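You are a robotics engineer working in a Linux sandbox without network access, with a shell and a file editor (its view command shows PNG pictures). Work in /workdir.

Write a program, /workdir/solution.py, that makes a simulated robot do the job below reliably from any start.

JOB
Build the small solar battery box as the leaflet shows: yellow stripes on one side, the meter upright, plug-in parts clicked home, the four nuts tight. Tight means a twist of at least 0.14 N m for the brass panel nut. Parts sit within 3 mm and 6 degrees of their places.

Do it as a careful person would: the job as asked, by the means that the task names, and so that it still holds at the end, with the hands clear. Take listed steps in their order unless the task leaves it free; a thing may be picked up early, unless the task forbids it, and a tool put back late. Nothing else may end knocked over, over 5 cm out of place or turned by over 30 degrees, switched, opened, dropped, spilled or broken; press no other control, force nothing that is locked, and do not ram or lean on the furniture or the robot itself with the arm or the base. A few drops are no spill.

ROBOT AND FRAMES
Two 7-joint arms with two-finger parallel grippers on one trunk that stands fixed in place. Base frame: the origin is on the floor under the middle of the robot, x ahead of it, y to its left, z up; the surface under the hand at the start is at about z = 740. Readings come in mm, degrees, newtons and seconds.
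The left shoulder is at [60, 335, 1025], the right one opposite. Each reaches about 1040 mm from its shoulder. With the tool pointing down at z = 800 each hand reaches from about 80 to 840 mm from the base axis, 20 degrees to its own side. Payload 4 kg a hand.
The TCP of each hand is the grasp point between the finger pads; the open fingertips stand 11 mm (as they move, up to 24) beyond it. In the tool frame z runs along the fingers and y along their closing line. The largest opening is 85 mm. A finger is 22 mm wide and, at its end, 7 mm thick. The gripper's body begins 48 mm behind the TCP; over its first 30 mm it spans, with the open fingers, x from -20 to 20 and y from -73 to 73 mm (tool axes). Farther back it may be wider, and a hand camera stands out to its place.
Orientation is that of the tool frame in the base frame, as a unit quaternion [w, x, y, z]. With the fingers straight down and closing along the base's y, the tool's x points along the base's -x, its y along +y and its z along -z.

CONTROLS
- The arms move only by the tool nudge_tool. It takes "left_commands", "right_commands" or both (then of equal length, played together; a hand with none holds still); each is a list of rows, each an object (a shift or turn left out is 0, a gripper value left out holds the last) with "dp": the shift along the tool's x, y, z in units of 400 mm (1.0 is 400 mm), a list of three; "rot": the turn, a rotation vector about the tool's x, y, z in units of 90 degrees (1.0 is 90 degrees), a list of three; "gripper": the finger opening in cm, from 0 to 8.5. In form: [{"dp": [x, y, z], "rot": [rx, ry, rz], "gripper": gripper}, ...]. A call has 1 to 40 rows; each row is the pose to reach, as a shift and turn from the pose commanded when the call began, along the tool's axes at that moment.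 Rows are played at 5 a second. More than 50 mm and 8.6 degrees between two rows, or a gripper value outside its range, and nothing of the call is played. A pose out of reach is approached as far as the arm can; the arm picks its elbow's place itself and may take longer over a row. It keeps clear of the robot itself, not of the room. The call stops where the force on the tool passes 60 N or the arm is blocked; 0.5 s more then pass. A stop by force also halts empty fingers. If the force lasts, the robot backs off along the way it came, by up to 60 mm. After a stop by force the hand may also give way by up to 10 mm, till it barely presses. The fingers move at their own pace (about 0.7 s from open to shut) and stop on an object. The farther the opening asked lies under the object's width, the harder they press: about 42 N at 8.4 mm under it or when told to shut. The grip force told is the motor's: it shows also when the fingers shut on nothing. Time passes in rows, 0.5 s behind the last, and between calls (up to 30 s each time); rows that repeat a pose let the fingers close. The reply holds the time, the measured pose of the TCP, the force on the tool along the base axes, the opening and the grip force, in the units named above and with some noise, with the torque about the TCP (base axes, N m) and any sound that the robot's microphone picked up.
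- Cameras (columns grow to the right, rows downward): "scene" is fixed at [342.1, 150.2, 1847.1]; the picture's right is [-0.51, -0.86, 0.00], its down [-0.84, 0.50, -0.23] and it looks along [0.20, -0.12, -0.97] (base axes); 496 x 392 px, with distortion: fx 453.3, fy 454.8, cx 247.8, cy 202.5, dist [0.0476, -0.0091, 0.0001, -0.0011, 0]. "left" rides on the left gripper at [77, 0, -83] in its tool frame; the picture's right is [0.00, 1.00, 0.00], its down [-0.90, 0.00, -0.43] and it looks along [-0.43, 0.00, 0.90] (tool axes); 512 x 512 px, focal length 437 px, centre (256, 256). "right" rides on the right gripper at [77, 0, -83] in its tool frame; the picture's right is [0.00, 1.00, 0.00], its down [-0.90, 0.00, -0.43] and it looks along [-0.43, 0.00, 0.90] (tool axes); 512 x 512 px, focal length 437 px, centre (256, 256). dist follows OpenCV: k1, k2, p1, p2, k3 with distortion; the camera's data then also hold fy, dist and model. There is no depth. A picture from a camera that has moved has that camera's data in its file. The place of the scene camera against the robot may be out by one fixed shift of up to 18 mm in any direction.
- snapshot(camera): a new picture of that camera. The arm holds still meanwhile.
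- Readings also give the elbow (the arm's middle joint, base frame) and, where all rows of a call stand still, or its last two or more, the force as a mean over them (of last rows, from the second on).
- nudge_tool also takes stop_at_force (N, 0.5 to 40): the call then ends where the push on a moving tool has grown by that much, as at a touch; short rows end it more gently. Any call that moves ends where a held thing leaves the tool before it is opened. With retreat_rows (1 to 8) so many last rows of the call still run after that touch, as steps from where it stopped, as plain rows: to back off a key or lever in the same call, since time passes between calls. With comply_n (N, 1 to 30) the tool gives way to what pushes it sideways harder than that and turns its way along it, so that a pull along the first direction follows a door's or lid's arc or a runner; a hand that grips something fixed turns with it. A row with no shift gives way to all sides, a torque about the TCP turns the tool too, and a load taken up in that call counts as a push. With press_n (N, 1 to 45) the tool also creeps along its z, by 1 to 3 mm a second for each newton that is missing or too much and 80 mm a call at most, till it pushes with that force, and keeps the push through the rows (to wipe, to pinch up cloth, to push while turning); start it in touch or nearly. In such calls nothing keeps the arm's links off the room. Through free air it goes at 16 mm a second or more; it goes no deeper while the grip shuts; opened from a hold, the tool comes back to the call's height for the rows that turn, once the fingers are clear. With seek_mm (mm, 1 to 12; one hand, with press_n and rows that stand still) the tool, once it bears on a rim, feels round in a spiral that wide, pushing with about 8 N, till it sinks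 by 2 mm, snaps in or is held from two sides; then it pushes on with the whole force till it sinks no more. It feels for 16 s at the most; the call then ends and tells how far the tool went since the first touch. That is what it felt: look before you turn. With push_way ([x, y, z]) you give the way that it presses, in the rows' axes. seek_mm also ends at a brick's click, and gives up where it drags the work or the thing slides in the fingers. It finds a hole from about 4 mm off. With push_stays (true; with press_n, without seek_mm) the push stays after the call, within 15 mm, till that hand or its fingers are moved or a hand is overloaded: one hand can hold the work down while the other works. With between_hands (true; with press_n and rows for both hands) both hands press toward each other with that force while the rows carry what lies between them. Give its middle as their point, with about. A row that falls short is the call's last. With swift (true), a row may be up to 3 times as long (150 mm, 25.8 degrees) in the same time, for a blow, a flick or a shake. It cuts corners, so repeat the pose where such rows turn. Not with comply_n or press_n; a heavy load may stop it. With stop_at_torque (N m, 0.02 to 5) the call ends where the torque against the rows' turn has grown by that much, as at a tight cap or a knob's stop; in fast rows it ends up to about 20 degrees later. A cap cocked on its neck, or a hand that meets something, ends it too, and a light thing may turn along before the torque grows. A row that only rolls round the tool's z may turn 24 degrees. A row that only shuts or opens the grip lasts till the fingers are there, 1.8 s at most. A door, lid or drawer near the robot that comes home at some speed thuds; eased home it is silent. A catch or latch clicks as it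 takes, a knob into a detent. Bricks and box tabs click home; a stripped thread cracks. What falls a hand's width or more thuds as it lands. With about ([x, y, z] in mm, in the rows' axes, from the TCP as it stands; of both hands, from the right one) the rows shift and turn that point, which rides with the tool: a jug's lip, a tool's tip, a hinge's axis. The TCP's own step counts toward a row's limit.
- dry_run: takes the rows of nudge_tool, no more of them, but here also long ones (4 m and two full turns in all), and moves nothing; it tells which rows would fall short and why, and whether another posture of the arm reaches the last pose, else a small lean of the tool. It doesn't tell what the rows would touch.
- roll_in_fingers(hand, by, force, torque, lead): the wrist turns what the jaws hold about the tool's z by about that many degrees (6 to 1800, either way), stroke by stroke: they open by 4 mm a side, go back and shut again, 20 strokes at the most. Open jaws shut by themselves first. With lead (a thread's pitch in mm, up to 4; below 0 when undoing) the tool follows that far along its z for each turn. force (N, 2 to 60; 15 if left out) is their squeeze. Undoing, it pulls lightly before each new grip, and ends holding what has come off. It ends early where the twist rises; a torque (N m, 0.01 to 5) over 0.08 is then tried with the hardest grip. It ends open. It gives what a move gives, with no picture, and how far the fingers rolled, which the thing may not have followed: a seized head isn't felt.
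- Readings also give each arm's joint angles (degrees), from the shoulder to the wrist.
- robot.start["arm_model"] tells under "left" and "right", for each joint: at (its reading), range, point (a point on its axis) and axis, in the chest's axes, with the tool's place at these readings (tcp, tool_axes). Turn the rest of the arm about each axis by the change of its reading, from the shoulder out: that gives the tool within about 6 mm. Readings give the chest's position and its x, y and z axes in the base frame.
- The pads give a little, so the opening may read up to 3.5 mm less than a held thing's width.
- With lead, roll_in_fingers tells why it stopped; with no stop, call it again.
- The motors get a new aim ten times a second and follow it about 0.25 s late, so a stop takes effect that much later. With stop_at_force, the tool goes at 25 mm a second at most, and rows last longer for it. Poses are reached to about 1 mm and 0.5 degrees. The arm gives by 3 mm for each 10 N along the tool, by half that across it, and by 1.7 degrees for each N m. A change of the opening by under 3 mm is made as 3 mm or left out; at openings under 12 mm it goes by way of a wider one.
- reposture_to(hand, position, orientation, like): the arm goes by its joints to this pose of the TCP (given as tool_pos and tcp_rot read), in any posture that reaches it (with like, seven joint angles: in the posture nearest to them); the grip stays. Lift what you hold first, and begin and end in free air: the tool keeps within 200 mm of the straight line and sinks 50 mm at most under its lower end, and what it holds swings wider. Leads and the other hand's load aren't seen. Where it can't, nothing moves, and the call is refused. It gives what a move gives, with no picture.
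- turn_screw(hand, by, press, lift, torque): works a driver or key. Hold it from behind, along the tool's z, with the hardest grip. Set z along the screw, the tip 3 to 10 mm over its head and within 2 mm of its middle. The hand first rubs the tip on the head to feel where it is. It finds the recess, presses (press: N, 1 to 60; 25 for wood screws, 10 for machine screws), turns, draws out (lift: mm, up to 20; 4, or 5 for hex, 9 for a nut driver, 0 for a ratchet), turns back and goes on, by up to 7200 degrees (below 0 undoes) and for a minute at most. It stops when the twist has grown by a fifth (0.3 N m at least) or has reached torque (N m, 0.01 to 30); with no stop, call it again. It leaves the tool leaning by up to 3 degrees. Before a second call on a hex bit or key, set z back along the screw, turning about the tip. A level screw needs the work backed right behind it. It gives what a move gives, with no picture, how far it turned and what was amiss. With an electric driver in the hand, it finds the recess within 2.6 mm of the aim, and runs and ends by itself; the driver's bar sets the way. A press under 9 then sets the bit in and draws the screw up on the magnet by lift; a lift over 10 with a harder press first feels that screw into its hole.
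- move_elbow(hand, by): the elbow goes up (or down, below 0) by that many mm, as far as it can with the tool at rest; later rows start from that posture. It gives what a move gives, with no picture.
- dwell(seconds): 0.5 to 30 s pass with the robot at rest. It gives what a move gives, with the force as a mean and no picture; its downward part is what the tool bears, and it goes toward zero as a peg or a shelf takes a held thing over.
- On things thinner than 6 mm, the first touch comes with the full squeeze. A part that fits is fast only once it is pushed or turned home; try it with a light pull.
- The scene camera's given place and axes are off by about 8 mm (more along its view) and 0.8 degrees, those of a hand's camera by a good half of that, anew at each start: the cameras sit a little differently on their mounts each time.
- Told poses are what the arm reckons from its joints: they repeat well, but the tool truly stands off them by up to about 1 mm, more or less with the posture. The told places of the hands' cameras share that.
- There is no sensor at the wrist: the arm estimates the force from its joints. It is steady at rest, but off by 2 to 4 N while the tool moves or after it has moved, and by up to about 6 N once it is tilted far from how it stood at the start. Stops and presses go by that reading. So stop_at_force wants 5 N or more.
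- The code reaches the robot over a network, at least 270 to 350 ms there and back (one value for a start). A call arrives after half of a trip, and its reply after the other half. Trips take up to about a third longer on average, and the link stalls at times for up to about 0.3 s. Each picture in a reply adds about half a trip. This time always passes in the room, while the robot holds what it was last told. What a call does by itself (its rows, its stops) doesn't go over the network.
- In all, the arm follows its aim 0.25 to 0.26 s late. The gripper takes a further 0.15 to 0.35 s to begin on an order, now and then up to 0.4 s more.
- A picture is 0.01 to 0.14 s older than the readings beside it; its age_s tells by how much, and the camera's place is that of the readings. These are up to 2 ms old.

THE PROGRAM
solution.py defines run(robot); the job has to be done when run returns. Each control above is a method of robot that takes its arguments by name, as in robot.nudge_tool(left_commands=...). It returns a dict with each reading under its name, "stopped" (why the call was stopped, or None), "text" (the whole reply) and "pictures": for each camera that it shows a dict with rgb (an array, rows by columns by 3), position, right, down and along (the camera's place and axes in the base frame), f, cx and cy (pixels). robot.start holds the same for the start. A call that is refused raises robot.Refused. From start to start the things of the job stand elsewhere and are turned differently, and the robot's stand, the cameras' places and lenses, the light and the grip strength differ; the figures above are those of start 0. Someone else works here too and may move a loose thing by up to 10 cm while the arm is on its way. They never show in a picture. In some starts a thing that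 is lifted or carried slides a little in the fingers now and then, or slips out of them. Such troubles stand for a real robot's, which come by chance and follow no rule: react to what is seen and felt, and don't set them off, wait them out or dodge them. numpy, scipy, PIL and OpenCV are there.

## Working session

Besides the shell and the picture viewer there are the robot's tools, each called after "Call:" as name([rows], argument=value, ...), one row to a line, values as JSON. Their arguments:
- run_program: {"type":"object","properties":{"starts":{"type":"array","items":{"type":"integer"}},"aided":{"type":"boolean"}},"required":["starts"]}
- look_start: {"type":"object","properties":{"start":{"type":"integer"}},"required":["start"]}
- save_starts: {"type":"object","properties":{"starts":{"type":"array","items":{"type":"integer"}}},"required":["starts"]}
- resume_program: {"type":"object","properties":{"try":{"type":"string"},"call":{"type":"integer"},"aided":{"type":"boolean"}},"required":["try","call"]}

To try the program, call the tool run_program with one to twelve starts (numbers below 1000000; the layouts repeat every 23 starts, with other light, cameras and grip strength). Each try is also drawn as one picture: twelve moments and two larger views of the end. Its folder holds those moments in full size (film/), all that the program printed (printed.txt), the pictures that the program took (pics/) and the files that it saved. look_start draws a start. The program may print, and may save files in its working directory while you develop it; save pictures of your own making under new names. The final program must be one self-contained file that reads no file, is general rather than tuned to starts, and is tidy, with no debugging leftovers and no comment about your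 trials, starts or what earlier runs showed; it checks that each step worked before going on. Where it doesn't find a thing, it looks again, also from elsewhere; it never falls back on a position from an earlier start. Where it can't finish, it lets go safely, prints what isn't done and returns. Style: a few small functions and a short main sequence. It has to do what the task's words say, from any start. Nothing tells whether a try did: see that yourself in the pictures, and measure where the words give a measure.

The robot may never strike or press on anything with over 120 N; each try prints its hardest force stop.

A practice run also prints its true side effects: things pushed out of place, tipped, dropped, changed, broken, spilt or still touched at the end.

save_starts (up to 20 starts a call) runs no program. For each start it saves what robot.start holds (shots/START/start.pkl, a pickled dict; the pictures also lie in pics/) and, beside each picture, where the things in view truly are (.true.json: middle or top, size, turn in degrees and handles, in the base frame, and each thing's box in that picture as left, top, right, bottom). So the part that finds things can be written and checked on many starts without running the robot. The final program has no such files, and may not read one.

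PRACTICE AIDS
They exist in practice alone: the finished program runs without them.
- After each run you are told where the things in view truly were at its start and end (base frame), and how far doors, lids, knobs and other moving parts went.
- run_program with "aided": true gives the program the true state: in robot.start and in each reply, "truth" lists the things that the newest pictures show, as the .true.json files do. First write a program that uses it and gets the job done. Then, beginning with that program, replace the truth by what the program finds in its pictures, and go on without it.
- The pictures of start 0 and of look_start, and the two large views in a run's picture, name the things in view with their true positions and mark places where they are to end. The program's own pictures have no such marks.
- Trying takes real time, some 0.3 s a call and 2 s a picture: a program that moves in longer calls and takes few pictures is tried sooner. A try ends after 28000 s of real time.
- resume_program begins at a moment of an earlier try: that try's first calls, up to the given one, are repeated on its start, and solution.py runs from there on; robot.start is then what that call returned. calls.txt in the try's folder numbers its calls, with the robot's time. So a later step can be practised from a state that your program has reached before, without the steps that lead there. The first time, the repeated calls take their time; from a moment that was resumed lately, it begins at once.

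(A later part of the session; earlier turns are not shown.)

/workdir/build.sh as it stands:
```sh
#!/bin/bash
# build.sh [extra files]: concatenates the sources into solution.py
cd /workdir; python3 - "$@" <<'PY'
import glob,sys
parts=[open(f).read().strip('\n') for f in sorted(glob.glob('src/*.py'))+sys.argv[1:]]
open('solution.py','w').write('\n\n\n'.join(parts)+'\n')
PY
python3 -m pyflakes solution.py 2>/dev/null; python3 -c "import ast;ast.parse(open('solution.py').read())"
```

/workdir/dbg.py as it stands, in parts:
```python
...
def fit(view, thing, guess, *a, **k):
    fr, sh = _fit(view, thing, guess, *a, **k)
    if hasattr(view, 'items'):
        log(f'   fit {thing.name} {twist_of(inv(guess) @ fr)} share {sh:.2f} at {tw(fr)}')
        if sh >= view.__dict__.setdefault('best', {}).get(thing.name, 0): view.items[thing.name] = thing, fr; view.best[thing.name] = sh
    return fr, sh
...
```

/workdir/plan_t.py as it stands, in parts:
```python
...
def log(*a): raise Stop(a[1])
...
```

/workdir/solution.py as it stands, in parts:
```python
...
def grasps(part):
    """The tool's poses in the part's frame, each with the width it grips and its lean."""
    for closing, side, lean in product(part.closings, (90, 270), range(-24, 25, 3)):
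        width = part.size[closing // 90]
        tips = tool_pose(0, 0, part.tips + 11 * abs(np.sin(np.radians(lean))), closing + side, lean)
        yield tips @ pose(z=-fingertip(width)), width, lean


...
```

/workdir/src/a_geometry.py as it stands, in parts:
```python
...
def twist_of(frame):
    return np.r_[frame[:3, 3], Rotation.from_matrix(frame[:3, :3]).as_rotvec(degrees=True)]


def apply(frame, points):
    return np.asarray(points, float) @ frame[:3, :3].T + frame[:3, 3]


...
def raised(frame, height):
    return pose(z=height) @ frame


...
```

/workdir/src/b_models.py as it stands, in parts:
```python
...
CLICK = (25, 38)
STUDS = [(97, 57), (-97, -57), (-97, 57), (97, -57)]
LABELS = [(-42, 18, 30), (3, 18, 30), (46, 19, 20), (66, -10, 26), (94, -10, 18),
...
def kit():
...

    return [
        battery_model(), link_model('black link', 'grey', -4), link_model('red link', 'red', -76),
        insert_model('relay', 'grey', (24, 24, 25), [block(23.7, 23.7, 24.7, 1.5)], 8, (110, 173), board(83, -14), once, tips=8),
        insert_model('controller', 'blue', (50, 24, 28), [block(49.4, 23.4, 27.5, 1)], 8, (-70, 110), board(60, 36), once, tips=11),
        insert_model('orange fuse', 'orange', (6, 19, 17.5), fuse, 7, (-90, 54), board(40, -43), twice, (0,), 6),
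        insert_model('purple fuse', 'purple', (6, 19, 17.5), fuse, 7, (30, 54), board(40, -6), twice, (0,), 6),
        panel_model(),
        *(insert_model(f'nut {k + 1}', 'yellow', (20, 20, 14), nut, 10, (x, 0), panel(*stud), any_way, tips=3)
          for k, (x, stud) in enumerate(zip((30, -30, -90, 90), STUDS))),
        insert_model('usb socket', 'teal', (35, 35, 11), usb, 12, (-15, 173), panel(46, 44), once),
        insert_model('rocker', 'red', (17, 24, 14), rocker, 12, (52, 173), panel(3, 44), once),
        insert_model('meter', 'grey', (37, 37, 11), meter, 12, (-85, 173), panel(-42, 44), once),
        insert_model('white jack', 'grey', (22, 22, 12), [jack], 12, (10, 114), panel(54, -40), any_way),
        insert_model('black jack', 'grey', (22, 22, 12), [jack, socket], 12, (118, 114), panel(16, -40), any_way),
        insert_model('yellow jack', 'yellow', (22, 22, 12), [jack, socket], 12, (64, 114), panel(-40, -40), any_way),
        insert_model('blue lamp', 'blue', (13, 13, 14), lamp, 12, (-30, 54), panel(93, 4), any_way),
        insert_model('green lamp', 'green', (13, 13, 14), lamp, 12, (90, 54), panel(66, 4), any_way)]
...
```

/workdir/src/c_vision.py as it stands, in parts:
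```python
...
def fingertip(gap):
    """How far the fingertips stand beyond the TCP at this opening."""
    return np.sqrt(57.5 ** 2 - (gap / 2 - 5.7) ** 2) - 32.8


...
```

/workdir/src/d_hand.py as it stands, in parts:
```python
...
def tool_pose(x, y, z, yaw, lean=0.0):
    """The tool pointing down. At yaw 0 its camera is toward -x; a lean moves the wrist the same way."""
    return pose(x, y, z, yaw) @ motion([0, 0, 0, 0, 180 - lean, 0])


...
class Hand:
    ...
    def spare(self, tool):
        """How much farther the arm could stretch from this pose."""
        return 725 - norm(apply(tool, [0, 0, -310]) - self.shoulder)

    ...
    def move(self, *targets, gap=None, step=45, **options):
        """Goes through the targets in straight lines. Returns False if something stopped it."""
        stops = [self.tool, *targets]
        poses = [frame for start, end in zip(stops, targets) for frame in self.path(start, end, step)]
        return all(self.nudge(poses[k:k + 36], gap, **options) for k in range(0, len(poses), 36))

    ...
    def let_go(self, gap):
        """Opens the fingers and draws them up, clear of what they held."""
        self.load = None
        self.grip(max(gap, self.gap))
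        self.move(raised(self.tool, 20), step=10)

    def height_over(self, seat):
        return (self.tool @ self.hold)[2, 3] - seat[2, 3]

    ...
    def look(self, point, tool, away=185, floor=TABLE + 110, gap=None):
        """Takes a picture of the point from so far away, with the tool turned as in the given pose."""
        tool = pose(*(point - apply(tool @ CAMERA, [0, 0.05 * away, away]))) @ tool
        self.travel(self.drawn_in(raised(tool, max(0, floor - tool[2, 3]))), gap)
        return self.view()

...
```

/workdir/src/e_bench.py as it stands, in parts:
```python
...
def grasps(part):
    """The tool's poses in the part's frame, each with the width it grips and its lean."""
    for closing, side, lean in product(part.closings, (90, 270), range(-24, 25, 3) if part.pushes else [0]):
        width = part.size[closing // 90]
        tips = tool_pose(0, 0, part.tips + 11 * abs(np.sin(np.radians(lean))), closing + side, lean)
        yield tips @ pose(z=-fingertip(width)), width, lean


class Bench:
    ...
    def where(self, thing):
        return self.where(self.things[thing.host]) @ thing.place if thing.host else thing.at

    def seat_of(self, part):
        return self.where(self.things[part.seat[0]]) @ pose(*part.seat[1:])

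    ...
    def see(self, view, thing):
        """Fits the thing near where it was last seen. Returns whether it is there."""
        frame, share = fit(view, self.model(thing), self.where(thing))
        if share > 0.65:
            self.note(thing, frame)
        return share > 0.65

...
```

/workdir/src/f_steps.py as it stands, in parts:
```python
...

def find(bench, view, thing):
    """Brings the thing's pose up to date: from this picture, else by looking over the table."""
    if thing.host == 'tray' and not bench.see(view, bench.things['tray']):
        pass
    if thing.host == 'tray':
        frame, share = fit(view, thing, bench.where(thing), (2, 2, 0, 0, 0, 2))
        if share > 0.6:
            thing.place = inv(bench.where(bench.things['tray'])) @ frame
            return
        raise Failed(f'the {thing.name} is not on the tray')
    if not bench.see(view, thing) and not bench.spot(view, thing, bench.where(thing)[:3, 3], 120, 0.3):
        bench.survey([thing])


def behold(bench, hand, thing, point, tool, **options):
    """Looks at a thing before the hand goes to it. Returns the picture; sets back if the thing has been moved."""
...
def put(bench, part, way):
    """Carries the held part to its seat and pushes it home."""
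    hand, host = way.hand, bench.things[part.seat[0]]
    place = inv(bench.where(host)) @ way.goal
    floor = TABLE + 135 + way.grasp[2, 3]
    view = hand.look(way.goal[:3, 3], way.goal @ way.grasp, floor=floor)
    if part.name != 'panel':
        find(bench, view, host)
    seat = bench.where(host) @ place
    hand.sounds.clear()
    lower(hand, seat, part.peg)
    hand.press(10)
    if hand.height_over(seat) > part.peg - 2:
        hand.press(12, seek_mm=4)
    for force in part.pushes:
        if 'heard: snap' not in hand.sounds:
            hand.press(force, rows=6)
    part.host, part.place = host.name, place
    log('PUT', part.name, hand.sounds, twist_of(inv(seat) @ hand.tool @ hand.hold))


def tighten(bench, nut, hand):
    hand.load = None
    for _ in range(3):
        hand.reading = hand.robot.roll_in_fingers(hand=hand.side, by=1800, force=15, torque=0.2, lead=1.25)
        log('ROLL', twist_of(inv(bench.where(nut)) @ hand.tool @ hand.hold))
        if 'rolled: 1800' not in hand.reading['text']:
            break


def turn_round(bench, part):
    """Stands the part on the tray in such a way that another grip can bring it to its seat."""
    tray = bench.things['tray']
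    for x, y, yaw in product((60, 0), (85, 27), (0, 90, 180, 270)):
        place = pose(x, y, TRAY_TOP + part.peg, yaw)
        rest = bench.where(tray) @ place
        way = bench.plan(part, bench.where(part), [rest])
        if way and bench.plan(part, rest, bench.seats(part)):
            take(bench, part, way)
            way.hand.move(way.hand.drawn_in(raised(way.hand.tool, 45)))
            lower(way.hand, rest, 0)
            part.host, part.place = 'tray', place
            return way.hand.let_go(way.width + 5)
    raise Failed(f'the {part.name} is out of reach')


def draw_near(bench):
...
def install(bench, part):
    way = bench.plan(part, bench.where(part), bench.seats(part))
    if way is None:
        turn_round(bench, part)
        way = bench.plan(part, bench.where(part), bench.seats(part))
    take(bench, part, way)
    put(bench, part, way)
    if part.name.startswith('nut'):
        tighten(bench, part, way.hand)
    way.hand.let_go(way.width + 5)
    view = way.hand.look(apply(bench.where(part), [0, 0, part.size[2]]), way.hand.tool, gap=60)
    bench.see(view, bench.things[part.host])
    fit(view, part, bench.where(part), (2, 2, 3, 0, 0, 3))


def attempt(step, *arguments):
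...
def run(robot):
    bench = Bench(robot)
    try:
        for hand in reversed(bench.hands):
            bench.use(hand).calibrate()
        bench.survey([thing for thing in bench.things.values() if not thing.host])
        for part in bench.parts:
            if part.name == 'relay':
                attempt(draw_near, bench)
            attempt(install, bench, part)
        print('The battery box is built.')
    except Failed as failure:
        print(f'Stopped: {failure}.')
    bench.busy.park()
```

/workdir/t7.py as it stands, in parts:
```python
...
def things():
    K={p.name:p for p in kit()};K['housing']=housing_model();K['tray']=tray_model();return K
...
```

```bash
cd /workdir && python3 - <<'EOF'
s=open('src/e_bench.py').read()
s=s.replace("range(-24, 25, 3) if part.pushes else [0]):","range(-24, 25, 3)):")
open('src/e_bench.py','w').write(s)
s=open('src/b_models.py').read()
s=s.replace("STUDS = [(97, 57), (-97, -57), (-97, 57), (97, -57)]","STUDS = [(-97, 57), (97, -57), (97, 57), (-97, -57)]").replace("zip((30, -30, -90, 90), STUDS)","zip((-90, 90, 30, -30), STUDS)")
open('src/b_models.py','w').write(s)
s=open('src/f_steps.py').read()
old=s[s.index("def tighten("):s.index("def turn_round(")]
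new='''def tighten(bench, nut):
    """Runs a nut down its stud and twists it tight."""
    def grasp(hand):
        return tool_pose(*apply(bench.seat_of(nut), [0, 0, NUT_RISE + nut.tips + fingertip(20)]), 180 * hand.sign)

    hand = max(bench.hands, key=lambda hand: min(hand.spare(grasp(hand)), 20) + (hand is bench.busy))
    view = behold(bench, hand, bench.things['panel'], bench.seat_of(nut)[:3, 3], grasp(hand), gap=32)
    fit(view, nut, raised(bench.seat_of(nut), NUT_RISE), (1, 1, 3, 0, 0, 0))
    hand.move(raised(grasp(hand), 30), raised(grasp(hand), 16))
    hand.move(grasp(hand), stop_at_force=10)
    for _ in range(3):
        hand.reading = hand.robot.roll_in_fingers(hand=hand.side, by=1800, force=15, torque=0.2, lead=1.25)
        log('ROLL', twist_of(inv(grasp(hand)) @ hand.tool))
        if 'rolled: 1800' not in hand.reading['text']:
            break
    hand.let_go(30)
    view = hand.look(apply(bench.where(nut), [0, 0, nut.size[2]]), hand.tool, gap=60)
    bench.see(view, bench.things['panel'])
    fit(view, nut, bench.where(nut), (0.3, 0.3, 3, 0, 0, 0))


'''
s=s.replace(old,new)
s=s.replace('''    if part.name.startswith('nut'):
        tighten(bench, part, way.hand)
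    way.hand.let_go(way.width + 5)
''','''    way.hand.let_go(way.width + 5)
    if part.name.startswith('nut'):
        return
''')
s=s.replace('''            attempt(install, bench, part)
''','''            attempt(install, bench, part)
            if part.name.startswith('nut'):
                attempt(tighten, bench, part)
''')
s=s.replace("def find(bench","NUT_RISE = 5.8   # how far above the panel a nut rests before it is turned\n\n\ndef find(bench")
s=s.replace('''    if hand.height_over(seat) > part.peg - 2:''','''    if hand.height_over(seat) > part.peg - 2:''')
open('src/f_steps.py','w').write(s)
s=open('src/b_models.py').read()
s=s.replace("(20, 20, 14), nut, 10,","(20, 20, 14), nut, 10,")
open('src/b_models.py','w').write(s)
EOF
python3 plan_t.py | sed 's/bat:l![0-9.,]* bla:l red:l//;s/!1.0,2.3//' | cut -c1-150 | awk 'NR%2==0'; ./build.sh dbg.py
```

```text
1  (-12, -90) rel:r!0.3,8.8 con:r ora:r pur:r pan:l nut:l/3 nut:r nut:r nut:r usb:r roc:r met:r/3 whi:r bla:r yel:r blu:r gre:r 1
3  (-24, -90) rel:r/15 con:r ora:r pur:r pan:l nut:l nut:r nut:r nut:r usb:r roc:r met:r/6 whi:r bla:r yel:r blu:r gre:r 1
5  (-12, -66) via60,85,0 rel:r!0.3,4.8 con:l ora:l pur:l pan:l nut:l nut:r nut:l nut:l usb:r/9 roc:r/12 met:l/3 whi:r bla:r yel:r/3 blu:r gre:r 1
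7  (-12, -90) via60,85,0 rel:r!0.3,4.8 con:r ora:r pur:r pan:l nut:l nut:r nut:r nut:r usb:r/6 roc:r/6 met:r/6 whi:r bla:r yel:r blu:r gre:r 1
9  (-12, -90) via60,85,0 rel:r!0.3,4.8 con:r ora:r pur:r pan:l nut:l nut:r nut:r/3 nut:r/3 usb:r/6 roc:r/9 met:r/15 whi:r bla:r yel:r blu:r gre:r 1
11  (-24, -90) via60,85,0 rel:r!0.3,4.8 con:r/3!1.1,13.0 ora:r pur:r pan:l nut:l nut:r nut:r/6 nut:r/6 usb:r/12 roc:r/12 met:r/15 whi:r bla:r yel:r bl
13  (0, -90) via60,85,0 rel:r!0.3,4.8 con:r ora:r pur:r pan:l nut:l nut:r nut:r nut:r usb:r/3 roc:r/3 met:r/3 whi:r bla:r yel:r blu:r gre:r 1
15  (-18, -90) via60,85,0 rel:r!0.3,4.8 con:r ora:r pur:r pan:l nut:l nut:r nut:r/3 nut:l usb:r/6 roc:r/9 met:r/15 whi:r bla:r yel:r blu:r gre:r 1
17  (-18, -90) via60,85,0 rel:r!0.3,4.8 con:r ora:r pur:r pan:l nut:l nut:r nut:r nut:r usb:r/3 roc:r/3 met:r/6 whi:r bla:r yel:r blu:r gre:r 1
19  (-6, -90) via60,85,0 rel:r!0.3,4.8 con:r/3!1.1,13.0 ora:r pur:r pan:l nut:l nut:r nut:r/6 nut:r/3 usb:r/12 roc:r/12 met:r/12 whi:r/3 bla:r/3 yel:r
21  (-12, -66) via60,85,0 rel:r!0.3,4.8 con:l ora:l pur:r pan:l nut:l nut:r nut:l nut:l usb:r/12 roc:r/12 met:l/6 whi:r bla:r yel:r/3 blu:r gre:r 1
```

Call:
run_program(starts=[2,5], aided=true)

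```text
start 2: the program ran to its end; ended at 207 s after 103 calls; force stops 0; side effects: none; picture: runs/017_start2/film.png
truly, at the start (base frame, mm): green project housing middle [663.0, 86.0, 785.0], turned -78.0 degrees; small lead battery middle [473.0, 389.0, 769.0], turned -78.0 degrees; green top panel middle [621.0, 345.0, 757.0], turned -78.0 degrees; red terminal link middle [528.0, 203.0, 747.0], turned 148.0 degrees; black terminal link middle [482.0, 250.0, 747.0], turned -2.0 degrees; plug-in charge controller middle [692.0, -91.0, 768.0], turned -67.0 degrees; cut-off relay middle [819.0, -233.0, 766.0], turned -67.0 degrees; purple blade fuse middle [678.0, -205.0, 764.0], turned -67.0 degrees; orange blade fuse middle [632.0, -94.0, 764.0], turned -67.0 degrees; brass panel nut middle [582.0, -115.0, 765.0], turned -67.0 degrees; brass panel nut middle [605.0, -170.0, 765.0], turned -67.0 degrees; brass panel nut middle [628.0, -226.0, 765.0], turned -67.0 degrees; brass panel nut middle [651.0, -281.0, 765.0], turned -67.0 degrees; round volt meter middle [744.0, -53.0, 757.0], turned -67.0 degrees; teal usb insert middle [771.0, -118.0, 757.0], turned -67.0 degrees; red rocker insert middle [797.0, -180.0, 759.0], turned -67.0 degrees
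truly, at the end (base frame, mm): green project housing middle [663.0, 86.0, 785.0], turned -78.0 degrees; small lead battery middle [671.0, 128.0, 774.0], turned -78.0 degrees; green top panel middle [621.0, 345.0, 757.0], turned -78.0 degrees; red terminal link middle [528.0, 203.0, 747.0], turned 148.0 degrees; black terminal link middle [647.0, 86.0, 805.0], turned 102.0 degrees; plug-in charge controller middle [692.0, -91.0, 768.0], turned -67.0 degrees; cut-off relay middle [819.0, -233.0, 766.0], turned -67.0 degrees; purple blade fuse middle [678.0, -205.0, 764.0], turned -67.0 degrees; orange blade fuse middle [632.0, -94.0, 764.0], turned -67.0 degrees; brass panel nut middle [582.0, -115.0, 765.0], turned -67.0 degrees; brass panel nut middle [605.0, -170.0, 765.0], turned -67.0 degrees; brass panel nut middle [628.0, -226.0, 765.0], turned -67.0 degrees; brass panel nut middle [651.0, -281.0, 765.0], turned -67.0 degrees; round volt meter middle [744.0, -53.0, 757.0], turned -67.0 degrees; teal usb insert middle [771.0, -118.0, 757.0], turned -67.0 degrees; red rocker insert middle [797.0, -180.0, 759.0], turned -67.0 degrees
[31 100s] the battery slipped out of the fingers; trying again
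[33 101s] the battery is not where it was; trying again
[72 164s] the fingers missed the red link; trying again
[78 172s] the fingers missed the red link; trying again
[84 180s] the fingers missed the red link; trying again
[90 188s] the fingers missed the red link; trying again
[96 196s] the fingers missed the red link; trying again
[102 203s] the fingers missed the red link; trying again
[102 203s] Stopped: too many setbacks.
[103 207s] real s 190

start 5: the program ran to its end; ended at 765 s after 300 calls; force stops 0; side effects: none; picture: runs/017_start5/film.png
truly, at the start (base frame, mm): green project housing middle [628.0, 192.0, 785.0], turned -78.0 degrees; small lead battery middle [424.0, 544.0, 769.0], turned -143.0 degrees; green top panel middle [578.0, 441.0, 757.0], turned -79.0 degrees; red terminal link middle [433.0, 331.0, 747.0], turned -130.0 degrees; black terminal link middle [477.0, 73.0, 747.0], turned -107.0 degrees; plug-in charge controller middle [676.0, 30.0, 768.0], turned -79.0 degrees; cut-off relay middle [773.0, -134.0, 766.0], turned -79.0 degrees; purple blade fuse middle [641.0, -79.0, 764.0], turned -79.0 degrees; orange blade fuse middle [617.0, 38.0, 764.0], turned -79.0 degrees; brass panel nut middle [564.0, 28.0, 765.0], turned -79.0 degrees; brass panel nut middle [576.0, -31.0, 765.0], turned -79.0 degrees; brass panel nut middle [588.0, -90.0, 765.0], turned -79.0 degrees; brass panel nut middle [600.0, -149.0, 765.0], turned -79.0 degrees; round volt meter middle [735.0, 57.0, 757.0], turned -79.0 degrees; teal usb insert middle [748.0, -12.0, 757.0], turned -79.0 degrees; red rocker insert middle [762.0, -77.0, 759.0], turned -79.0 degrees
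truly, at the end (base frame, mm): green project housing middle [565.0, 181.0, 785.0], turned -79.0 degrees; green top panel middle [565.0, 181.0, 833.0], turned -79.0 degrees; plug-in charge controller middle [611.0, 129.0, 780.0], turned -79.0 degrees; brass panel nut middle [603.0, 287.0, 830.0], turned 174.0 degrees; brass panel nut middle [576.0, -31.0, 765.0], turned -79.0 degrees; brass panel nut middle [638.0, 96.0, 830.0], turned 73.0 degrees; brass panel nut middle [526.0, 76.0, 830.0], turned 144.0 degrees; round volt meter middle [735.0, 57.0, 757.0], turned -79.0 degrees; teal usb insert middle [748.0, -12.0, 757.0], turned -79.0 degrees; red rocker insert middle [762.0, -77.0, 759.0], turned -79.0 degrees; yellow jack insert middle [706.0, -101.0, 758.0], turned -79.0 degrees; black jack insert middle [717.0, -154.0, 758.0], turned -79.0 degrees; white jack insert middle [696.0, -48.0, 758.0], turned -79.0 degrees; green pilot lens middle [652.0, -138.0, 759.0], turned -79.0 degrees; blue pilot lens middle [629.0, -20.0, 759.0], turned -79.0 degrees; yellow patch lead middle [654.0, -385.0, 743.0]
[264 715s] the fingers missed the nut 4; trying again
[271 724s] the fingers missed the nut 4; trying again
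[278 734s] the fingers missed the nut 4; trying again
[285 743s] the fingers missed the nut 4; trying again
[292 752s] the fingers missed the nut 4; trying again
[299 762s] the fingers missed the nut 4; trying again
[299 762s] Stopped: too many setbacks.
[300 765s] real s 710
```

```bash
cd /workdir; grep -n -A16 "TAKE red link" runs/017_start2/log.txt | head -24 | cut -c1-220; echo; grep -B3 -A22 "TAKE battery" runs/017_start2/log.txt | head -34| cut -c1-260
```

```text
126:TAKE red link left yaw 238 -> 192 lean 0 w 14
127-  #67 t157.4 nudge l n9  [534.4, 213.2, 850.8] F[0.3, 0.5, 0.5] M[-0.15, -0.02, 0.1] gap26.0 
128-VIEW 015_red_link left call 68 [ 534.4   213.2   850.8  -122.2   179.74]
129-   fit red link [-1.31 -0.68  0.    0.    0.    0.1 ] share 0.91 at [529.34 202.92 740.   148.     0.  ]
130-  #69 t159.5 nudge l n3  [528.7, 202.7, 785.0] F[0.0, -0.5, -0.2] M[0.04, 0.0, 0.2] gap26.0 
131-  #70 t161.2 nudge l n1 {'stop_at_force': 10} [529.0, 202.9, 777.6] F[0.2, 1.3, 0.2] M[-0.15, -0.04, -0.01] gap26.0 stopped in row 1 (left hand): the force on the tool changed by as much as was asked
132-  #71 t162.4 nudge l n2  [529.0, 202.9, 777.7] F[0.0, 1.5, 0.0] M[-0.14, -0.03, 0.0] gap26.0 
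133-  #72 t163.9 nudge l n3  [529.6, 202.2, 797.0] F[0.4, 0.1, -2.2] M[-0.02, -0.03, -0.13] gap26.0 
134-PRINT the fingers missed the red link; trying again
135:TAKE red link left yaw 238 -> 192 lean 0 w 14
136-  #73 t165.2 nudge l n2  [535.3, 212.4, 850.4] F[0.0, 0.6, -2.4] M[-0.11, -0.05, 0.08] gap26.0 
137-VIEW 016_red_link left call 74 [ 535.3   212.4   850.4  -122.36  179.89]
138-   fit red link [ 0.79  0.45  0.    0.    0.   -0.15] share 0.91 at [528.43 202.96 740.   147.85   0.  ]
139-  #75 t167.3 nudge l n3  [527.4, 203.5, 785.1] F[0.0, 0.3, -0.3] M[-0.05, -0.07, 0.05] gap26.0 
140-  #76 t169.0 nudge l n1 {'stop_at_force': 10} [529.1, 203.8, 776.7] F[-1.2, 0.8, 1.1] M[-0.12, -0.06, -0.03] gap26.0 stopped in row 1 (left hand): the force on the tool changed by as much as was asked
141-  #77 t170.3 nudge l n2  [528.3, 203.7, 777.4] F[-2.3, 3.0, 0.2] M[-0.2, -0.15, 0.12] gap25.5 
142-  #78 t171.7 nudge l n3  [528.5, 202.8, 796.9] F[0.2, 0.0, -1.8] M[0.01, 0.01, 0.04] gap26.0 
143-PRINT the fingers missed the red link; trying again
144:TAKE red link left yaw 238 -> 192 lean 0 w 14
145-  #79 t173.2 nudge l n2  [534.2, 212.6, 850.0] F[-0.8, 0.2, -1.4] M[0.08, -0.11, 0.01] gap26.0 
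146-VIEW 017_red_link left call 80 [ 534.2   212.6   850.   -121.85  179.64]
147-   fit red link [0.09 0.21 0.   0.   0.   0.13] share 0.91 at [528.25 202.83 740.   147.98   0.  ]
148-  #81 t175.2 nudge l n3  [528.1, 203.2, 785.2] F[-0.7, 0.3, -0.5] M[-0.06, -0.11, 0.03] gap26.0 
149-  #82 t176.9 nudge l n1 {'stop_at_force': 10} [528.4, 203.8, 777.1] F[-1.4, 1.3, -0.5] M[-0.18, -0.3, 0.0] gap26.0 stopped in row 1 (left hand): the force on the tool changed by as much as was asked

   fit tray [ 4.02 -1.86  0.    0.    0.    1.86] share 0.46 at [ 618.49 -190.4   740.    -69.86    0.  ]
   fit tray [-4.68  2.71  0.    0.    0.   -2.12] share 0.47 at [ 619.31 -204.61  740.    -65.36    0.  ]
   fit tray [-0.3  -0.21  0.    0.    0.    0.51] share 0.32 at [ 615.72 -176.76  740.    -74.39    0.  ]
TAKE battery left yaw 102 -> 102 lean 0 w 43
  #23 t85.6 nudge r n10  [400.2, -451.3, 999.6] F[1.7, -0.7, -1.0] M[0.05, 0.16, 0.21] gap85.2 
  #24 t90.0 nudge l n15  [475.4, 378.7, 870.9] F[0.0, -1.3, 0.8] M[0.05, -0.05, 0.1] gap55.2 
VIEW 004_battery left call 25 [475.4  378.7  870.9  101.45 179.84]
   fit battery [0.46 0.25 0.   0.   0.   0.02] share 0.86 at [473.5  388.87 740.   -78.42   0.  ]
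  #26 t91.9 nudge l n2  [473.5, 389.1, 820.9] F[0.2, 0.9, -0.4] M[-0.07, 0.01, 0.04] gap55.2 
  #27 t93.9 nudge l n1 {'stop_at_force': 10} [473.5, 388.4, 793.2] F[0.6, 1.6, -0.9] M[-0.34, 0.04, 0.15] gap55.2 
  #28 t96.1 nudge l n2  [473.8, 388.4, 793.6] F[0.5, 1.0, -0.5] M[-0.37, 0.0, 0.19] gap43.2 
VIEW 005_battery left call 29 [473.8  388.4  793.6  101.93 180.  ]
   truth held small lead battery [-0.23  0.66 -3.  ] 0.1 0
  #30 t97.9 nudge l n2  [473.2, 389.0, 805.4] F[-0.3, -0.5, -6.8] M[0.06, -0.05, -0.06] gap43.2 
  #31 t99.6 nudge l n12  [488.5, 368.3, 930.7] F[0.1, 0.4, -0.7] M[-0.03, 0.03, 0.0] gap0.0 stopped in row 4 (left hand): the held thing left the tool
PRINT the battery slipped out of the fingers; trying again
TAKE battery left yaw 102 -> 102 lean 0 w 43
  #32 t100.8 nudge l n2  [475.3, 377.6, 871.5] F[-0.6, 0.1, -0.5] M[-0.05, -0.16, 0.11] gap55.2 
VIEW 006_battery left call 33 [475.3  377.6  871.5  101.45 179.74]
   fit battery [ 1.79 -2.1   0.    0.    0.    3.27] share 0.15 at [471.8  386.69 740.   -75.15   0.  ]
   fit battery [ 0.34  0.79  0.    0.    0.   -0.61] share 1.00 at [490.93 382.53 740.   -75.28   0.  ]
   fit battery [-0.31 -1.62  0.    0.    0.    2.54] share 0.24 at [496.77 388.44 740.   -61.81   0.  ]
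   fit battery [-0.06  0.4   0.    0.    0.    1.72] share 0.49 at [466.91 376.28 740.   104.85   0.  ]
   fit battery [-0.75  0.18  0.    0.    0.    0.19] share 0.21 at [481.95 379.26 740.   -88.23   0.  ]
PRINT the battery is not where it was; trying again
TAKE battery left yaw 105 -> 102 lean 0 w 43
  #34 t103.3 nudge l n1  [494.1, 372.0, 872.1] F[-0.6, 0.3, -0.3] M[-0.11, -0.1, 0.17] gap55.2 
VIEW 007_battery left call 35 [494.1  372.   872.1  104.7  179.77]
   fit battery [-0.03  0.27  0.    0.    0.   -0.02] share 0.82 at [491.19 382.63 740.   -75.3    0.  ]
  #36 t105.1 nudge l n2  [491.1, 383.4, 821.5] F[0.5, -1.6, -0.5] M[0.3, 0.0, 0.14] gap55.2 
  #37 t107.0 nudge l n1 {'stop_at_force': 10} [491.3, 382.0, 793.2] F[0.8, 0.6, 0.8] M[-0.16, 0.09, 0.1] gap55.2 
  #38 t109.2 nudge l n2  [491.5, 382.2, 793.3] F[0.1, -0.3, 1.9] M[0.25, 0.0, 0.02] gap43.2 
VIEW 008_battery left call 39 [491.5  382.2  793.3  104.54 179.89]
   truth held small lead battery [ 0.6  0.5 -3. ] 0.5 0
```

```bash
cd /workdir && grep -E "^(TAKE|PUT|ROLL|PRINT)|truth held|roll_" runs/017_start5/log.txt | cut -c1-330 | head -70;  grep -A10 "TAKE nut 4" runs/017_start5/log.txt | head -12 | cut -c1-220
```

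```text
TAKE battery left yaw 217 -> 282 lean 0 w 43
   truth held small lead battery [ 0.51  0.53 -3.  ] -0.2 0
   truth held small lead battery [-0.89  0.53 -3.7 ] -0.6 0
PUT battery [] [-0.83 -0.5  -0.6  -0.23  0.11  0.33]
TAKE black link left yaw 163 -> 192 lean 0 w 14
   truth held black terminal link [ 1.14  0.72 -0.51] 179.6 0
   truth held black terminal link [-0.04  1.03 -0.  ] 180.0 1
PUT black link ['heard: snap'] [ 0.23 -0.04 -0.    0.01  0.11  0.15]
TAKE red link left yaw 140 -> 192 lean 0 w 14
   truth held red terminal link [ 0.78 -0.36 -0.5 ] -179.6 0
   truth held red terminal link [-0.07  0.76 -1.  ] 179.9 0
PUT red link ['heard: snap'] [ 0.55  0.28 -0.1   0.24  0.09  0.04]
TAKE relay right yaw -169 -> -169 lean 6 w 24
   truth held cut-off relay [-0.57  0.27  3.45] -0.1 0
TAKE relay right yaw -79 -> -79 lean 0 w 24
   truth held cut-off relay [-0.38 -0.15  3.5 ] -0.2 0
   truth held cut-off relay [-0.28  0.59  3.61] 0.1 1
PUT relay ['heard: snap'] [ 7.61 -1.58 -0.1  -0.22 -0.63 -1.5 ]
TAKE controller left yaw 101 -> 101 lean 0 w 24
   truth held plug-in charge controller [1.19 0.7  4.01] -0.3 0
   truth held plug-in charge controller [ 1.1  -0.38  3.8 ] -0.2 0
PUT controller ['heard: snap'] [ 0.32  0.59  0.    0.23 -0.1   0.31]
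TAKE orange fuse left yaw 191 -> 190 lean 0 w 6
   truth held orange blade fuse [-0.94  1.17  2.75] -0.0 0
   truth held orange blade fuse [0.28 0.84 3.05] -0.6 0
PUT orange fuse ['heard: snap'] [ 0.26  1.71 -0.9   0.23 -0.02 -0.02]
TAKE purple fuse left yaw 192 -> 191 lean 0 w 6
   truth held purple blade fuse [-0.67  1.57  2.75] 0.1 0
   truth held purple blade fuse [0.05 1.51 2.75] 0.2 0
PUT purple fuse ['heard: snap'] [ 0.37  0.49 -0.6   0.46 -0.04  0.27]
TAKE panel left yaw 101 -> 101 lean 0 w 13
   truth held green top panel [ 0.5  -0.73  0.  ] -0.0 0
   truth held green top panel [ 0.89 -0.01 -0.3 ] 0.1 1
PUT panel [] [ 0.81  1.07 -0.2  -0.02 -0.16 -0.01]
TAKE nut 1 left yaw 102 -> 191 lean 0 w 20
   truth held brass panel nut [ 0.54 -0.64  0.  ] -0.4 1
   truth held brass panel nut [0.56 0.41 0.1 ] 0.6 1
PUT nut 1 [] [0.12 0.62 4.5  0.01 0.11 0.2 ]
  #205 t497.7 roll_ l n0 {'by': 1800, 'force': 15, 'torque': 0.2, 'lead': 1.25} [602.2, 288.0, 855.5] F[-0.4, -0.1, 0.7] M[0.01, -0.16, -0.12] gap29.0 fingers rolled: 920.0 | strokes: 6
ROLL [   0.     -0.58   -2.16   -0.     -0.49 -159.96]
TAKE nut 2 right yaw -169 -> -169 lean 0 w 20
   truth held brass panel nut [-0.26  0.29  0.  ] -0.4 0
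   truth held brass panel nut [ 0.71  0.67 -0.5 ] 0.4 1
PUT nut 2 [] [ 0.34 -0.38  4.8  -0.22  0.14 -0.09]
  #229 t594.9 roll_ r n0 {'by': 1800, 'force': 15, 'torque': 0.2, 'lead': 1.25} [525.6, 75.0, 852.7] F[-1.4, 0.6, 0.4] M[-0.05, -0.18, -0.1] gap29.7 fingers rolled: 860.0 | strokes: 6
ROLL [ -1.18   0.41   0.64   0.75  -0.45 140.27]
TAKE nut 3 left yaw 191 -> 191 lean 0 w 20
   truth held brass panel nut [0.13 0.53 0.  ] -0.5 0
   truth held brass panel nut [0.34 1.85 0.01] -0.0 0
PUT nut 3 [] [ 0.46 -0.17  4.7   0.22 -0.14 -0.27]
  #253 t698.9 roll_ l n0 {'by': 1800, 'force': 15, 'torque': 0.2, 'lead': 1.25} [638.0, 97.7, 854.4] F[0.1, -1.5, 2.2] M[0.28, -0.11, 0.05] gap29.0 fingers rolled: 930.0 | strokes: 6
ROLL [  -0.63   -0.74   -1.06   -0.77    0.   -149.4 ]
TAKE nut 4 left yaw 191 -> 191 lean 0 w 20
PRINT the fingers missed the nut 4; trying again
TAKE nut 4 left yaw 192 -> 191 lean 0 w 20
PRINT the fingers missed the nut 4; trying again
TAKE nut 4 left yaw 192 -> 191 lean 0 w 20
PRINT the fingers missed the nut 4; trying again
TAKE nut 4 left yaw 192 -> 191 lean 0 w 20
PRINT the fingers missed the nut 4; trying again
TAKE nut 4 left yaw 192 -> 191 lean 0 w 20
PRINT the fingers missed the nut 4; trying again
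TAKE nut 4 left yaw 191 -> 191 lean 0 w 20
PRINT the fingers missed the nut 4; trying again
PRINT Stopped: too many setbacks.
PRINT real s 710
TAKE nut 4 left yaw 191 -> 191 lean 0 w 20
  #258 t706.5 nudge l n21  [621.3, 81.1, 929.3] F[-0.9, 0.0, 1.5] M[-0.05, -0.02, -0.02] gap32.3 
VIEW 056_nut_4 left call 259 [621.3   81.1  929.3  -54.51 179.59]
   fit tray [1.23 1.75 0.   0.   0.   0.13] share 0.83 at [583.61 -60.3  740.   -78.39   0.  ]
   fit nut 4 [ 0.08 -0.42  0.    0.    0.   -0.  ] share 1.00 at [577.18 -31.08 758.   -78.39   0.  ]
  #260 t708.2 nudge l n16  [621.2, 80.8, 929.5] F[-1.2, -0.1, 1.6] M[-0.04, -0.07, -0.02] gap32.3 
  #261 t709.3 nudge l n15 {'stop_at_force': 10} [621.2, 80.8, 929.5] F[-1.1, -0.1, 1.6] M[-0.03, -0.06, -0.02] gap32.3 
  #262 t711.1 nudge l n2  [621.2, 80.8, 929.5] F[-1.2, -0.1, 1.6] M[-0.03, -0.07, -0.02] gap0.0 
  #263 t713.1 nudge l n2  [621.2, 80.8, 929.5] F[-1.1, -0.1, 1.6] M[-0.04, -0.04, -0.03] gap32.0 
  #264 t715.1 nudge l n3  [618.7, 80.7, 948.9] F[0.3, 0.0, -2.1] M[0.02, -0.08, -0.16] gap32.0 
PRINT the fingers missed the nut 4; trying again
TAKE nut 4 left yaw 192 -> 191 lean 0 w 20
```

```bash
cd /workdir && awk '/^TAKE relay/{c++} c==2' runs/017_start5/log.txt | sed -n 1,62p | cut -c1-300
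```

```text
TAKE relay right yaw -79 -> -79 lean 0 w 24
  #99 t230.3 nudge r n12  [674.8, -91.2, 870.2] F[-0.3, 1.3, 0.4] M[-0.16, -0.06, -0.11] gap35.6 
VIEW 021_relay right call 100 [674.8  -91.2  870.2  -78.72 179.74]
   fit tray [ 0.37  0.1   0.    0.    0.   -0.  ] share 0.82 at [581.91 -60.42 740.   -78.61   0.  ]
   fit relay [ 0.18  1.39  0.    0.    0.   -0.13] share 0.84 at [ 678.49 -102.36  766.    -78.75    0.  ]
  #101 t232.2 nudge r n2  [678.5, -102.3, 822.2] F[-1.5, 1.2, 1.3] M[-0.16, -0.29, -0.05] gap35.6 
  #102 t234.1 nudge r n1 {'stop_at_force': 10} [677.9, -102.6, 798.2] F[-3.3, -1.1, 1.1] M[0.07, -0.46, 0.06] gap35.6 
  #103 t235.8 nudge r n2  [678.2, -103.0, 798.5] F[-2.7, -0.7, 1.3] M[0.02, -0.43, -0.02] gap24.1 
VIEW 022_relay right call 104 [ 678.2  -103.    798.5   -78.8   179.59]
   truth held cut-off relay [-0.38 -0.15  3.5 ] -0.2 0
  #105 t237.6 nudge r n2  [678.6, -102.7, 810.2] F[-2.1, -0.4, 0.3] M[0.0, -0.38, -0.11] gap24.1 
  #106 t240.6 nudge r n10  [560.5, 116.4, 908.6] F[-1.1, 0.3, 0.9] M[-0.06, -0.19, -0.08] gap24.1 
VIEW 023_relay right call 107 [560.5  116.4  908.6  -79.13 179.51]
   truth held cut-off relay [-0.28  0.59  3.61] 0.1 1
   fit housing [0.45 0.69 0.   0.   0.   0.24] share 0.74 at [563.71 190.82 740.   -79.17   0.  ]
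  #108 t242.8 nudge r n3  [566.7, 105.8, 817.0] F[-0.6, 1.3, -0.8] M[-0.23, -0.12, -0.01] gap24.1 
  #109 t244.7 nudge r n5 {'stop_at_force': 7} [565.9, 106.0, 809.2] F[-1.4, -0.2, 2.3] M[-0.09, -0.09, 0.01] gap24.1 stopped in row 5 (right hand): the force on the tool changed by as much as was asked
  #110 t246.2 nudge r n3 {'press_n': 10} [566.2, 106.2, 808.8] F[-2.8, -1.3, 8.3] M[-0.15, -0.07, 0.02] gap24.1 
  #111 t263.3 nudge r n3 {'press_n': 12, 'seek_mm': 4} [565.7, 98.7, 807.0] F[0.0, 0.5, 7.2] M[-0.13, -0.11, -0.01] gap24.1 the right tool went since the first touch: [-0.3, -7.5, -1.9]
  #112 t265.3 nudge r n6 {'press_n': 25} [565.6, 98.7, 802.4] F[-4.9, -3.9, 24.4] M[-0.2, -0.27, 0.06] gap24.1 heard: snap
PUT relay ['heard: snap'] [ 7.61 -1.58 -0.1  -0.22 -0.63 -1.5 ]
  #113 t267.9 nudge r n2  [565.5, 99.2, 802.6] F[-1.6, 1.4, 0.1] M[-0.1, -0.22, -0.1] gap28.7 
  #114 t269.4 nudge r n3  [563.0, 98.6, 800.5] F[0.3, 3.3, -1.6] M[-0.07, -0.07, -0.19] gap28.7 
  #115 t271.1 nudge r n2  [564.5, 117.2, 877.3] F[-1.5, 1.7, 0.9] M[-0.35, -0.24, -0.03] gap60.7 
VIEW 024_relay right call 116 [564.5  117.2  877.3  -80.6  179.08]
   fit housing [ 2.17 -0.46  0.    0.    0.   -0.92] share 0.24 at [563.67 188.6  740.   -80.09   0.  ]
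   fit relay [ 0.81 -2.54  0.96  0.    0.   -1.05] share 0.43 at [563.22 105.39 770.96 -80.21   0.  ]
TAKE controller left yaw 101 -> 101 lean 0 w 24
  #117 t276.2 nudge r n17  [401.6, -450.2, 1001.7] F[-2.5, -0.7, -0.7] M[0.02, -0.33, -0.06] gap60.7 
  #118 t280.8 nudge l n15  [678.9, 19.3, 865.7] F[0.0, -1.0, 0.1] M[0.06, -0.04, -0.02] gap36.0 
VIEW 025_controller left call 119 [678.9   19.3  865.7  101.28 179.89]
   fit tray [-1.11  0.13  0.    0.    0.    0.07] share 0.94 at [581.83 -59.31 740.   -78.55   0.  ]
   fit controller [-0.16  0.15  0.    0.    0.    0.12] share 0.99 at [675.85  31.33 758.   -78.42   0.  ]
  #120 t282.8 nudge l n2  [675.5, 30.7, 816.2] F[0.1, -1.1, 1.6] M[0.23, -0.15, 0.04] gap36.0 
  #121 t284.8 nudge l n1 {'stop_at_force': 10} [676.3, 32.2, 794.1] F[-1.1, 0.0, 0.7] M[0.15, -0.38, -0.02] gap36.0 
  #122 t286.4 nudge l n2  [676.3, 31.8, 793.6] F[-0.2, -0.4, 1.9] M[0.18, -0.2, -0.07] gap24.1 
VIEW 026_controller left call 123 [676.3   31.8  793.6  101.28 179.64]
   truth held plug-in charge controller [1.19 0.7  4.01] -0.3 0
  #124 t288.2 nudge l n2  [676.5, 31.7, 806.7] F[-0.6, -1.1, -1.7] M[0.23, -0.24, -0.18] gap24.1 
  #125 t290.6 nudge l n7  [611.3, 127.4, 910.4] F[-0.3, 0.7, -0.2] M[-0.19, -0.06, 0.01] gap24.1 
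VIEW 027_controller left call 126 [611.3  127.4  910.4  101.2  179.89]
   truth held plug-in charge controller [ 1.1  -0.38  3.8 ] -0.2 0
   fit housing [ 2.25 -2.24  0.    0.    0.   -0.37] share 0.54 at [561.93 188.19 740.   -79.54   0.  ]
   fit housing [-1.11 -0.59  0.    0.    0.    1.1 ] share 0.91 at [562.95 182.82 740.   -79.6    0.  ]
   fit housing [-1.1  -3.35  0.    0.    0.    2.56] share 0.29 at [575.42 189.08 740.   -90.11   0.  ]
   fit housing [ 0.7  -0.93  0.    0.    0.    0.03] share 0.20 at [594.54  74.64 740.    97.79   0.  ]
   fit housing [ 0.92 -0.76  0.    0.    0.    1.66] share 0.23 at [ 550.73  128.49  740.   -172.81    0.  ]
  #127 t294.4 nudge l n3  [609.5, 131.0, 819.8] F[0.5, 0.4, 0.7] M[-0.08, -0.1, 0.17] gap24.1 
  #128 t296.2 nudge l n5 {'stop_at_force': 7} [609.6, 130.1, 806.9] F[-0.4, 3.1, 5.6] M[-0.47, -0.06, 0.05] gap24.1 
  #129 t297.7 nudge l n3 {'press_n': 10} [609.5, 130.3, 806.8] F[1.1, 2.4, 7.5] M[-0.41, -0.03, 0.05] gap24.1 
  #130 t299.8 nudge l n6 {'press_n': 25} [609.7, 130.1, 806.5] F[-5.2, 4.8, 24.8] M[-0.26, 0.16, 0.13] gap24.1 
  #131 t301.8 nudge l n6 {'press_n': 38} [609.6, 130.5, 805.6] F[-12.4, 7.4, 37.9] M[-0.24, 0.13, 0.07] gap24.1 heard: snap
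PUT controller ['heard: snap'] [ 0.32  0.59  0.    0.23 -0.1   0.31]
  #132 t304.1 nudge l n2  [609.6, 130.6, 805.6] F[-1.0, 1.9, -0.2] M[-0.36, -0.28, 0.0] gap28.7 
  #133 t305.6 nudge l n3  [608.6, 130.3, 801.2] F[0.3, 0.0, 0.0] M[-0.09, -0.14, -0.02] gap28.7 
  #134 t307.4 nudge l n2  [611.5, 119.7, 878.8] F[-0.4, -0.6, -1.4] M[0.0, -0.07, 0.09] gap59.7 
VIEW 028_controller left call 135 [611.5  119.7  878.8  100.23 179.74]
   fit housing [ 0.44 -0.01  0.    0.    0.    0.06] share 0.80 at [563.02 182.39 740.   -79.54   0.  ]
   fit controller [-0.22 -0.77 -0.61  0.    0.   -0.7 ] share 0.77 at [608.52 130.   769.39 -80.24   0.  ]
TAKE orange fuse left yaw 191 -> 190 lean 0 w 6
  #136 t312.2 nudge l n16  [628.9, 41.6, 855.1] F[-1.0, 0.4, 0.2] M[-0.11, -0.3, -0.09] gap17.5 
VIEW 029_orange_fuse left call 137 [ 628.9    41.6   855.1  -168.29  179.77]
```

```bash
cd /workdir && grep -E "stop_at_force': 7|press_n|^PUT" runs/017_start5/log.txt | sed 's/ M\[[^]]*\]//' | cut -c1-230 | sed -n '1,8p;22,60p'
```

```text
  #36 t120.6 nudge l n5 {'stop_at_force': 7} [634.5, 234.5, 798.1] F[-0.2, -0.4, -3.6] gap42.9 stopped in row 5 (left hand): the force on the tool changed by as much as was asked
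  #37 t122.1 nudge l n3 {'press_n': 10} [634.8, 234.8, 798.1] F[-2.3, 0.9, 5.3] gap42.9 
PUT battery [] [-0.83 -0.5  -0.6  -0.23  0.11  0.33]
  #52 t147.2 nudge l n4 {'stop_at_force': 7} [610.5, 193.1, 826.2] F[-0.3, 2.2, 5.8] gap13.9 
  #53 t148.6 nudge l n3 {'press_n': 10} [610.6, 193.0, 826.1] F[-1.0, 1.7, 9.6] gap13.9 
  #54 t150.7 nudge l n6 {'press_n': 25} [610.9, 193.5, 824.9] F[-7.0, 3.9, 25.4] gap13.9 heard: snap
PUT black link ['heard: snap'] [ 0.23 -0.04 -0.    0.01  0.11  0.15]
  #69 t174.4 nudge l n4 {'stop_at_force': 7} [595.7, 263.0, 826.4] F[-0.4, 1.2, 1.7] gap13.9 stopped in row 4 (left hand): the force on the tool changed by as much as was asked
PUT controller ['heard: snap'] [ 0.32  0.59  0.    0.23 -0.1   0.31]
  #146 t325.7 nudge l n4 {'stop_at_force': 7} [528.4, 135.2, 806.5] F[-0.2, -0.6, 2.4] gap5.9 stopped in row 4 (left hand): the force on the tool changed by as much as was asked
  #147 t327.2 nudge l n3 {'press_n': 10} [528.4, 135.1, 805.3] F[-0.9, 0.3, 8.4] gap5.9 
  #148 t329.3 nudge l n6 {'press_n': 25} [528.7, 135.1, 800.0] F[-6.6, 2.4, 24.6] gap5.9 heard: snap
PUT orange fuse ['heard: snap'] [ 0.26  1.71 -0.9   0.23 -0.02 -0.02]
  #163 t353.4 nudge l n4 {'stop_at_force': 7} [564.8, 141.9, 806.5] F[0.8, 1.2, 2.2] gap5.9 stopped in row 4 (left hand): the force on the tool changed by as much as was asked
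  #164 t354.9 nudge l n3 {'press_n': 10} [565.2, 142.0, 805.5] F[-1.2, 2.1, 8.6] gap5.9 
  #165 t371.9 nudge l n3 {'press_n': 12, 'seek_mm': 4} [565.6, 141.5, 803.5] F[1.6, 1.8, 5.4] gap5.9 the left tool went since the first touch: [0.3, -0.3, -2.1]
  #166 t374.0 nudge l n6 {'press_n': 25} [565.3, 141.7, 799.7] F[-3.2, 5.5, 25.3] gap5.9 heard: snap
PUT purple fuse ['heard: snap'] [ 0.37  0.49 -0.6   0.46 -0.04  0.27]
  #181 t399.6 nudge l n6 {'stop_at_force': 7} [563.9, 182.0, 851.0] F[0.4, 1.3, 0.6] gap13.5 
  #182 t401.1 nudge l n3 {'press_n': 10} [564.4, 181.7, 851.0] F[0.2, 1.7, 8.6] gap13.5 
PUT panel [] [ 0.81  1.07 -0.2  -0.02 -0.16 -0.01]
  #197 t425.5 nudge l n5 {'stop_at_force': 7} [602.4, 287.9, 852.2] F[-0.3, -1.2, 2.3] gap20.1 stopped in row 5 (left hand): the force on the tool changed by as much as was asked
  #198 t427.0 nudge l n3 {'press_n': 10} [602.5, 287.9, 852.2] F[-2.3, 0.4, 9.9] gap20.1 
PUT nut 1 [] [0.12 0.62 4.5  0.01 0.11 0.2 ]
  #221 t523.5 nudge r n5 {'stop_at_force': 7} [525.7, 75.5, 852.5] F[-2.0, 0.1, 3.2] gap20.1 stopped in row 5 (right hand): the force on the tool changed by as much as was asked
  #222 t524.9 nudge r n3 {'press_n': 10} [525.8, 75.5, 852.5] F[-5.3, -2.6, 9.2] gap20.1 
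PUT nut 2 [] [ 0.34 -0.38  4.8  -0.22  0.14 -0.09]
  #245 t625.0 nudge l n5 {'stop_at_force': 7} [637.5, 97.2, 853.1] F[-0.7, 0.0, -0.2] gap20.1 stopped in row 5 (left hand): the force on the tool changed by as much as was asked
  #246 t626.5 nudge l n3 {'press_n': 10} [637.5, 97.1, 853.1] F[-3.9, 1.6, 9.6] gap20.1 
PUT nut 3 [] [ 0.46 -0.17  4.7   0.22 -0.14 -0.27]
```

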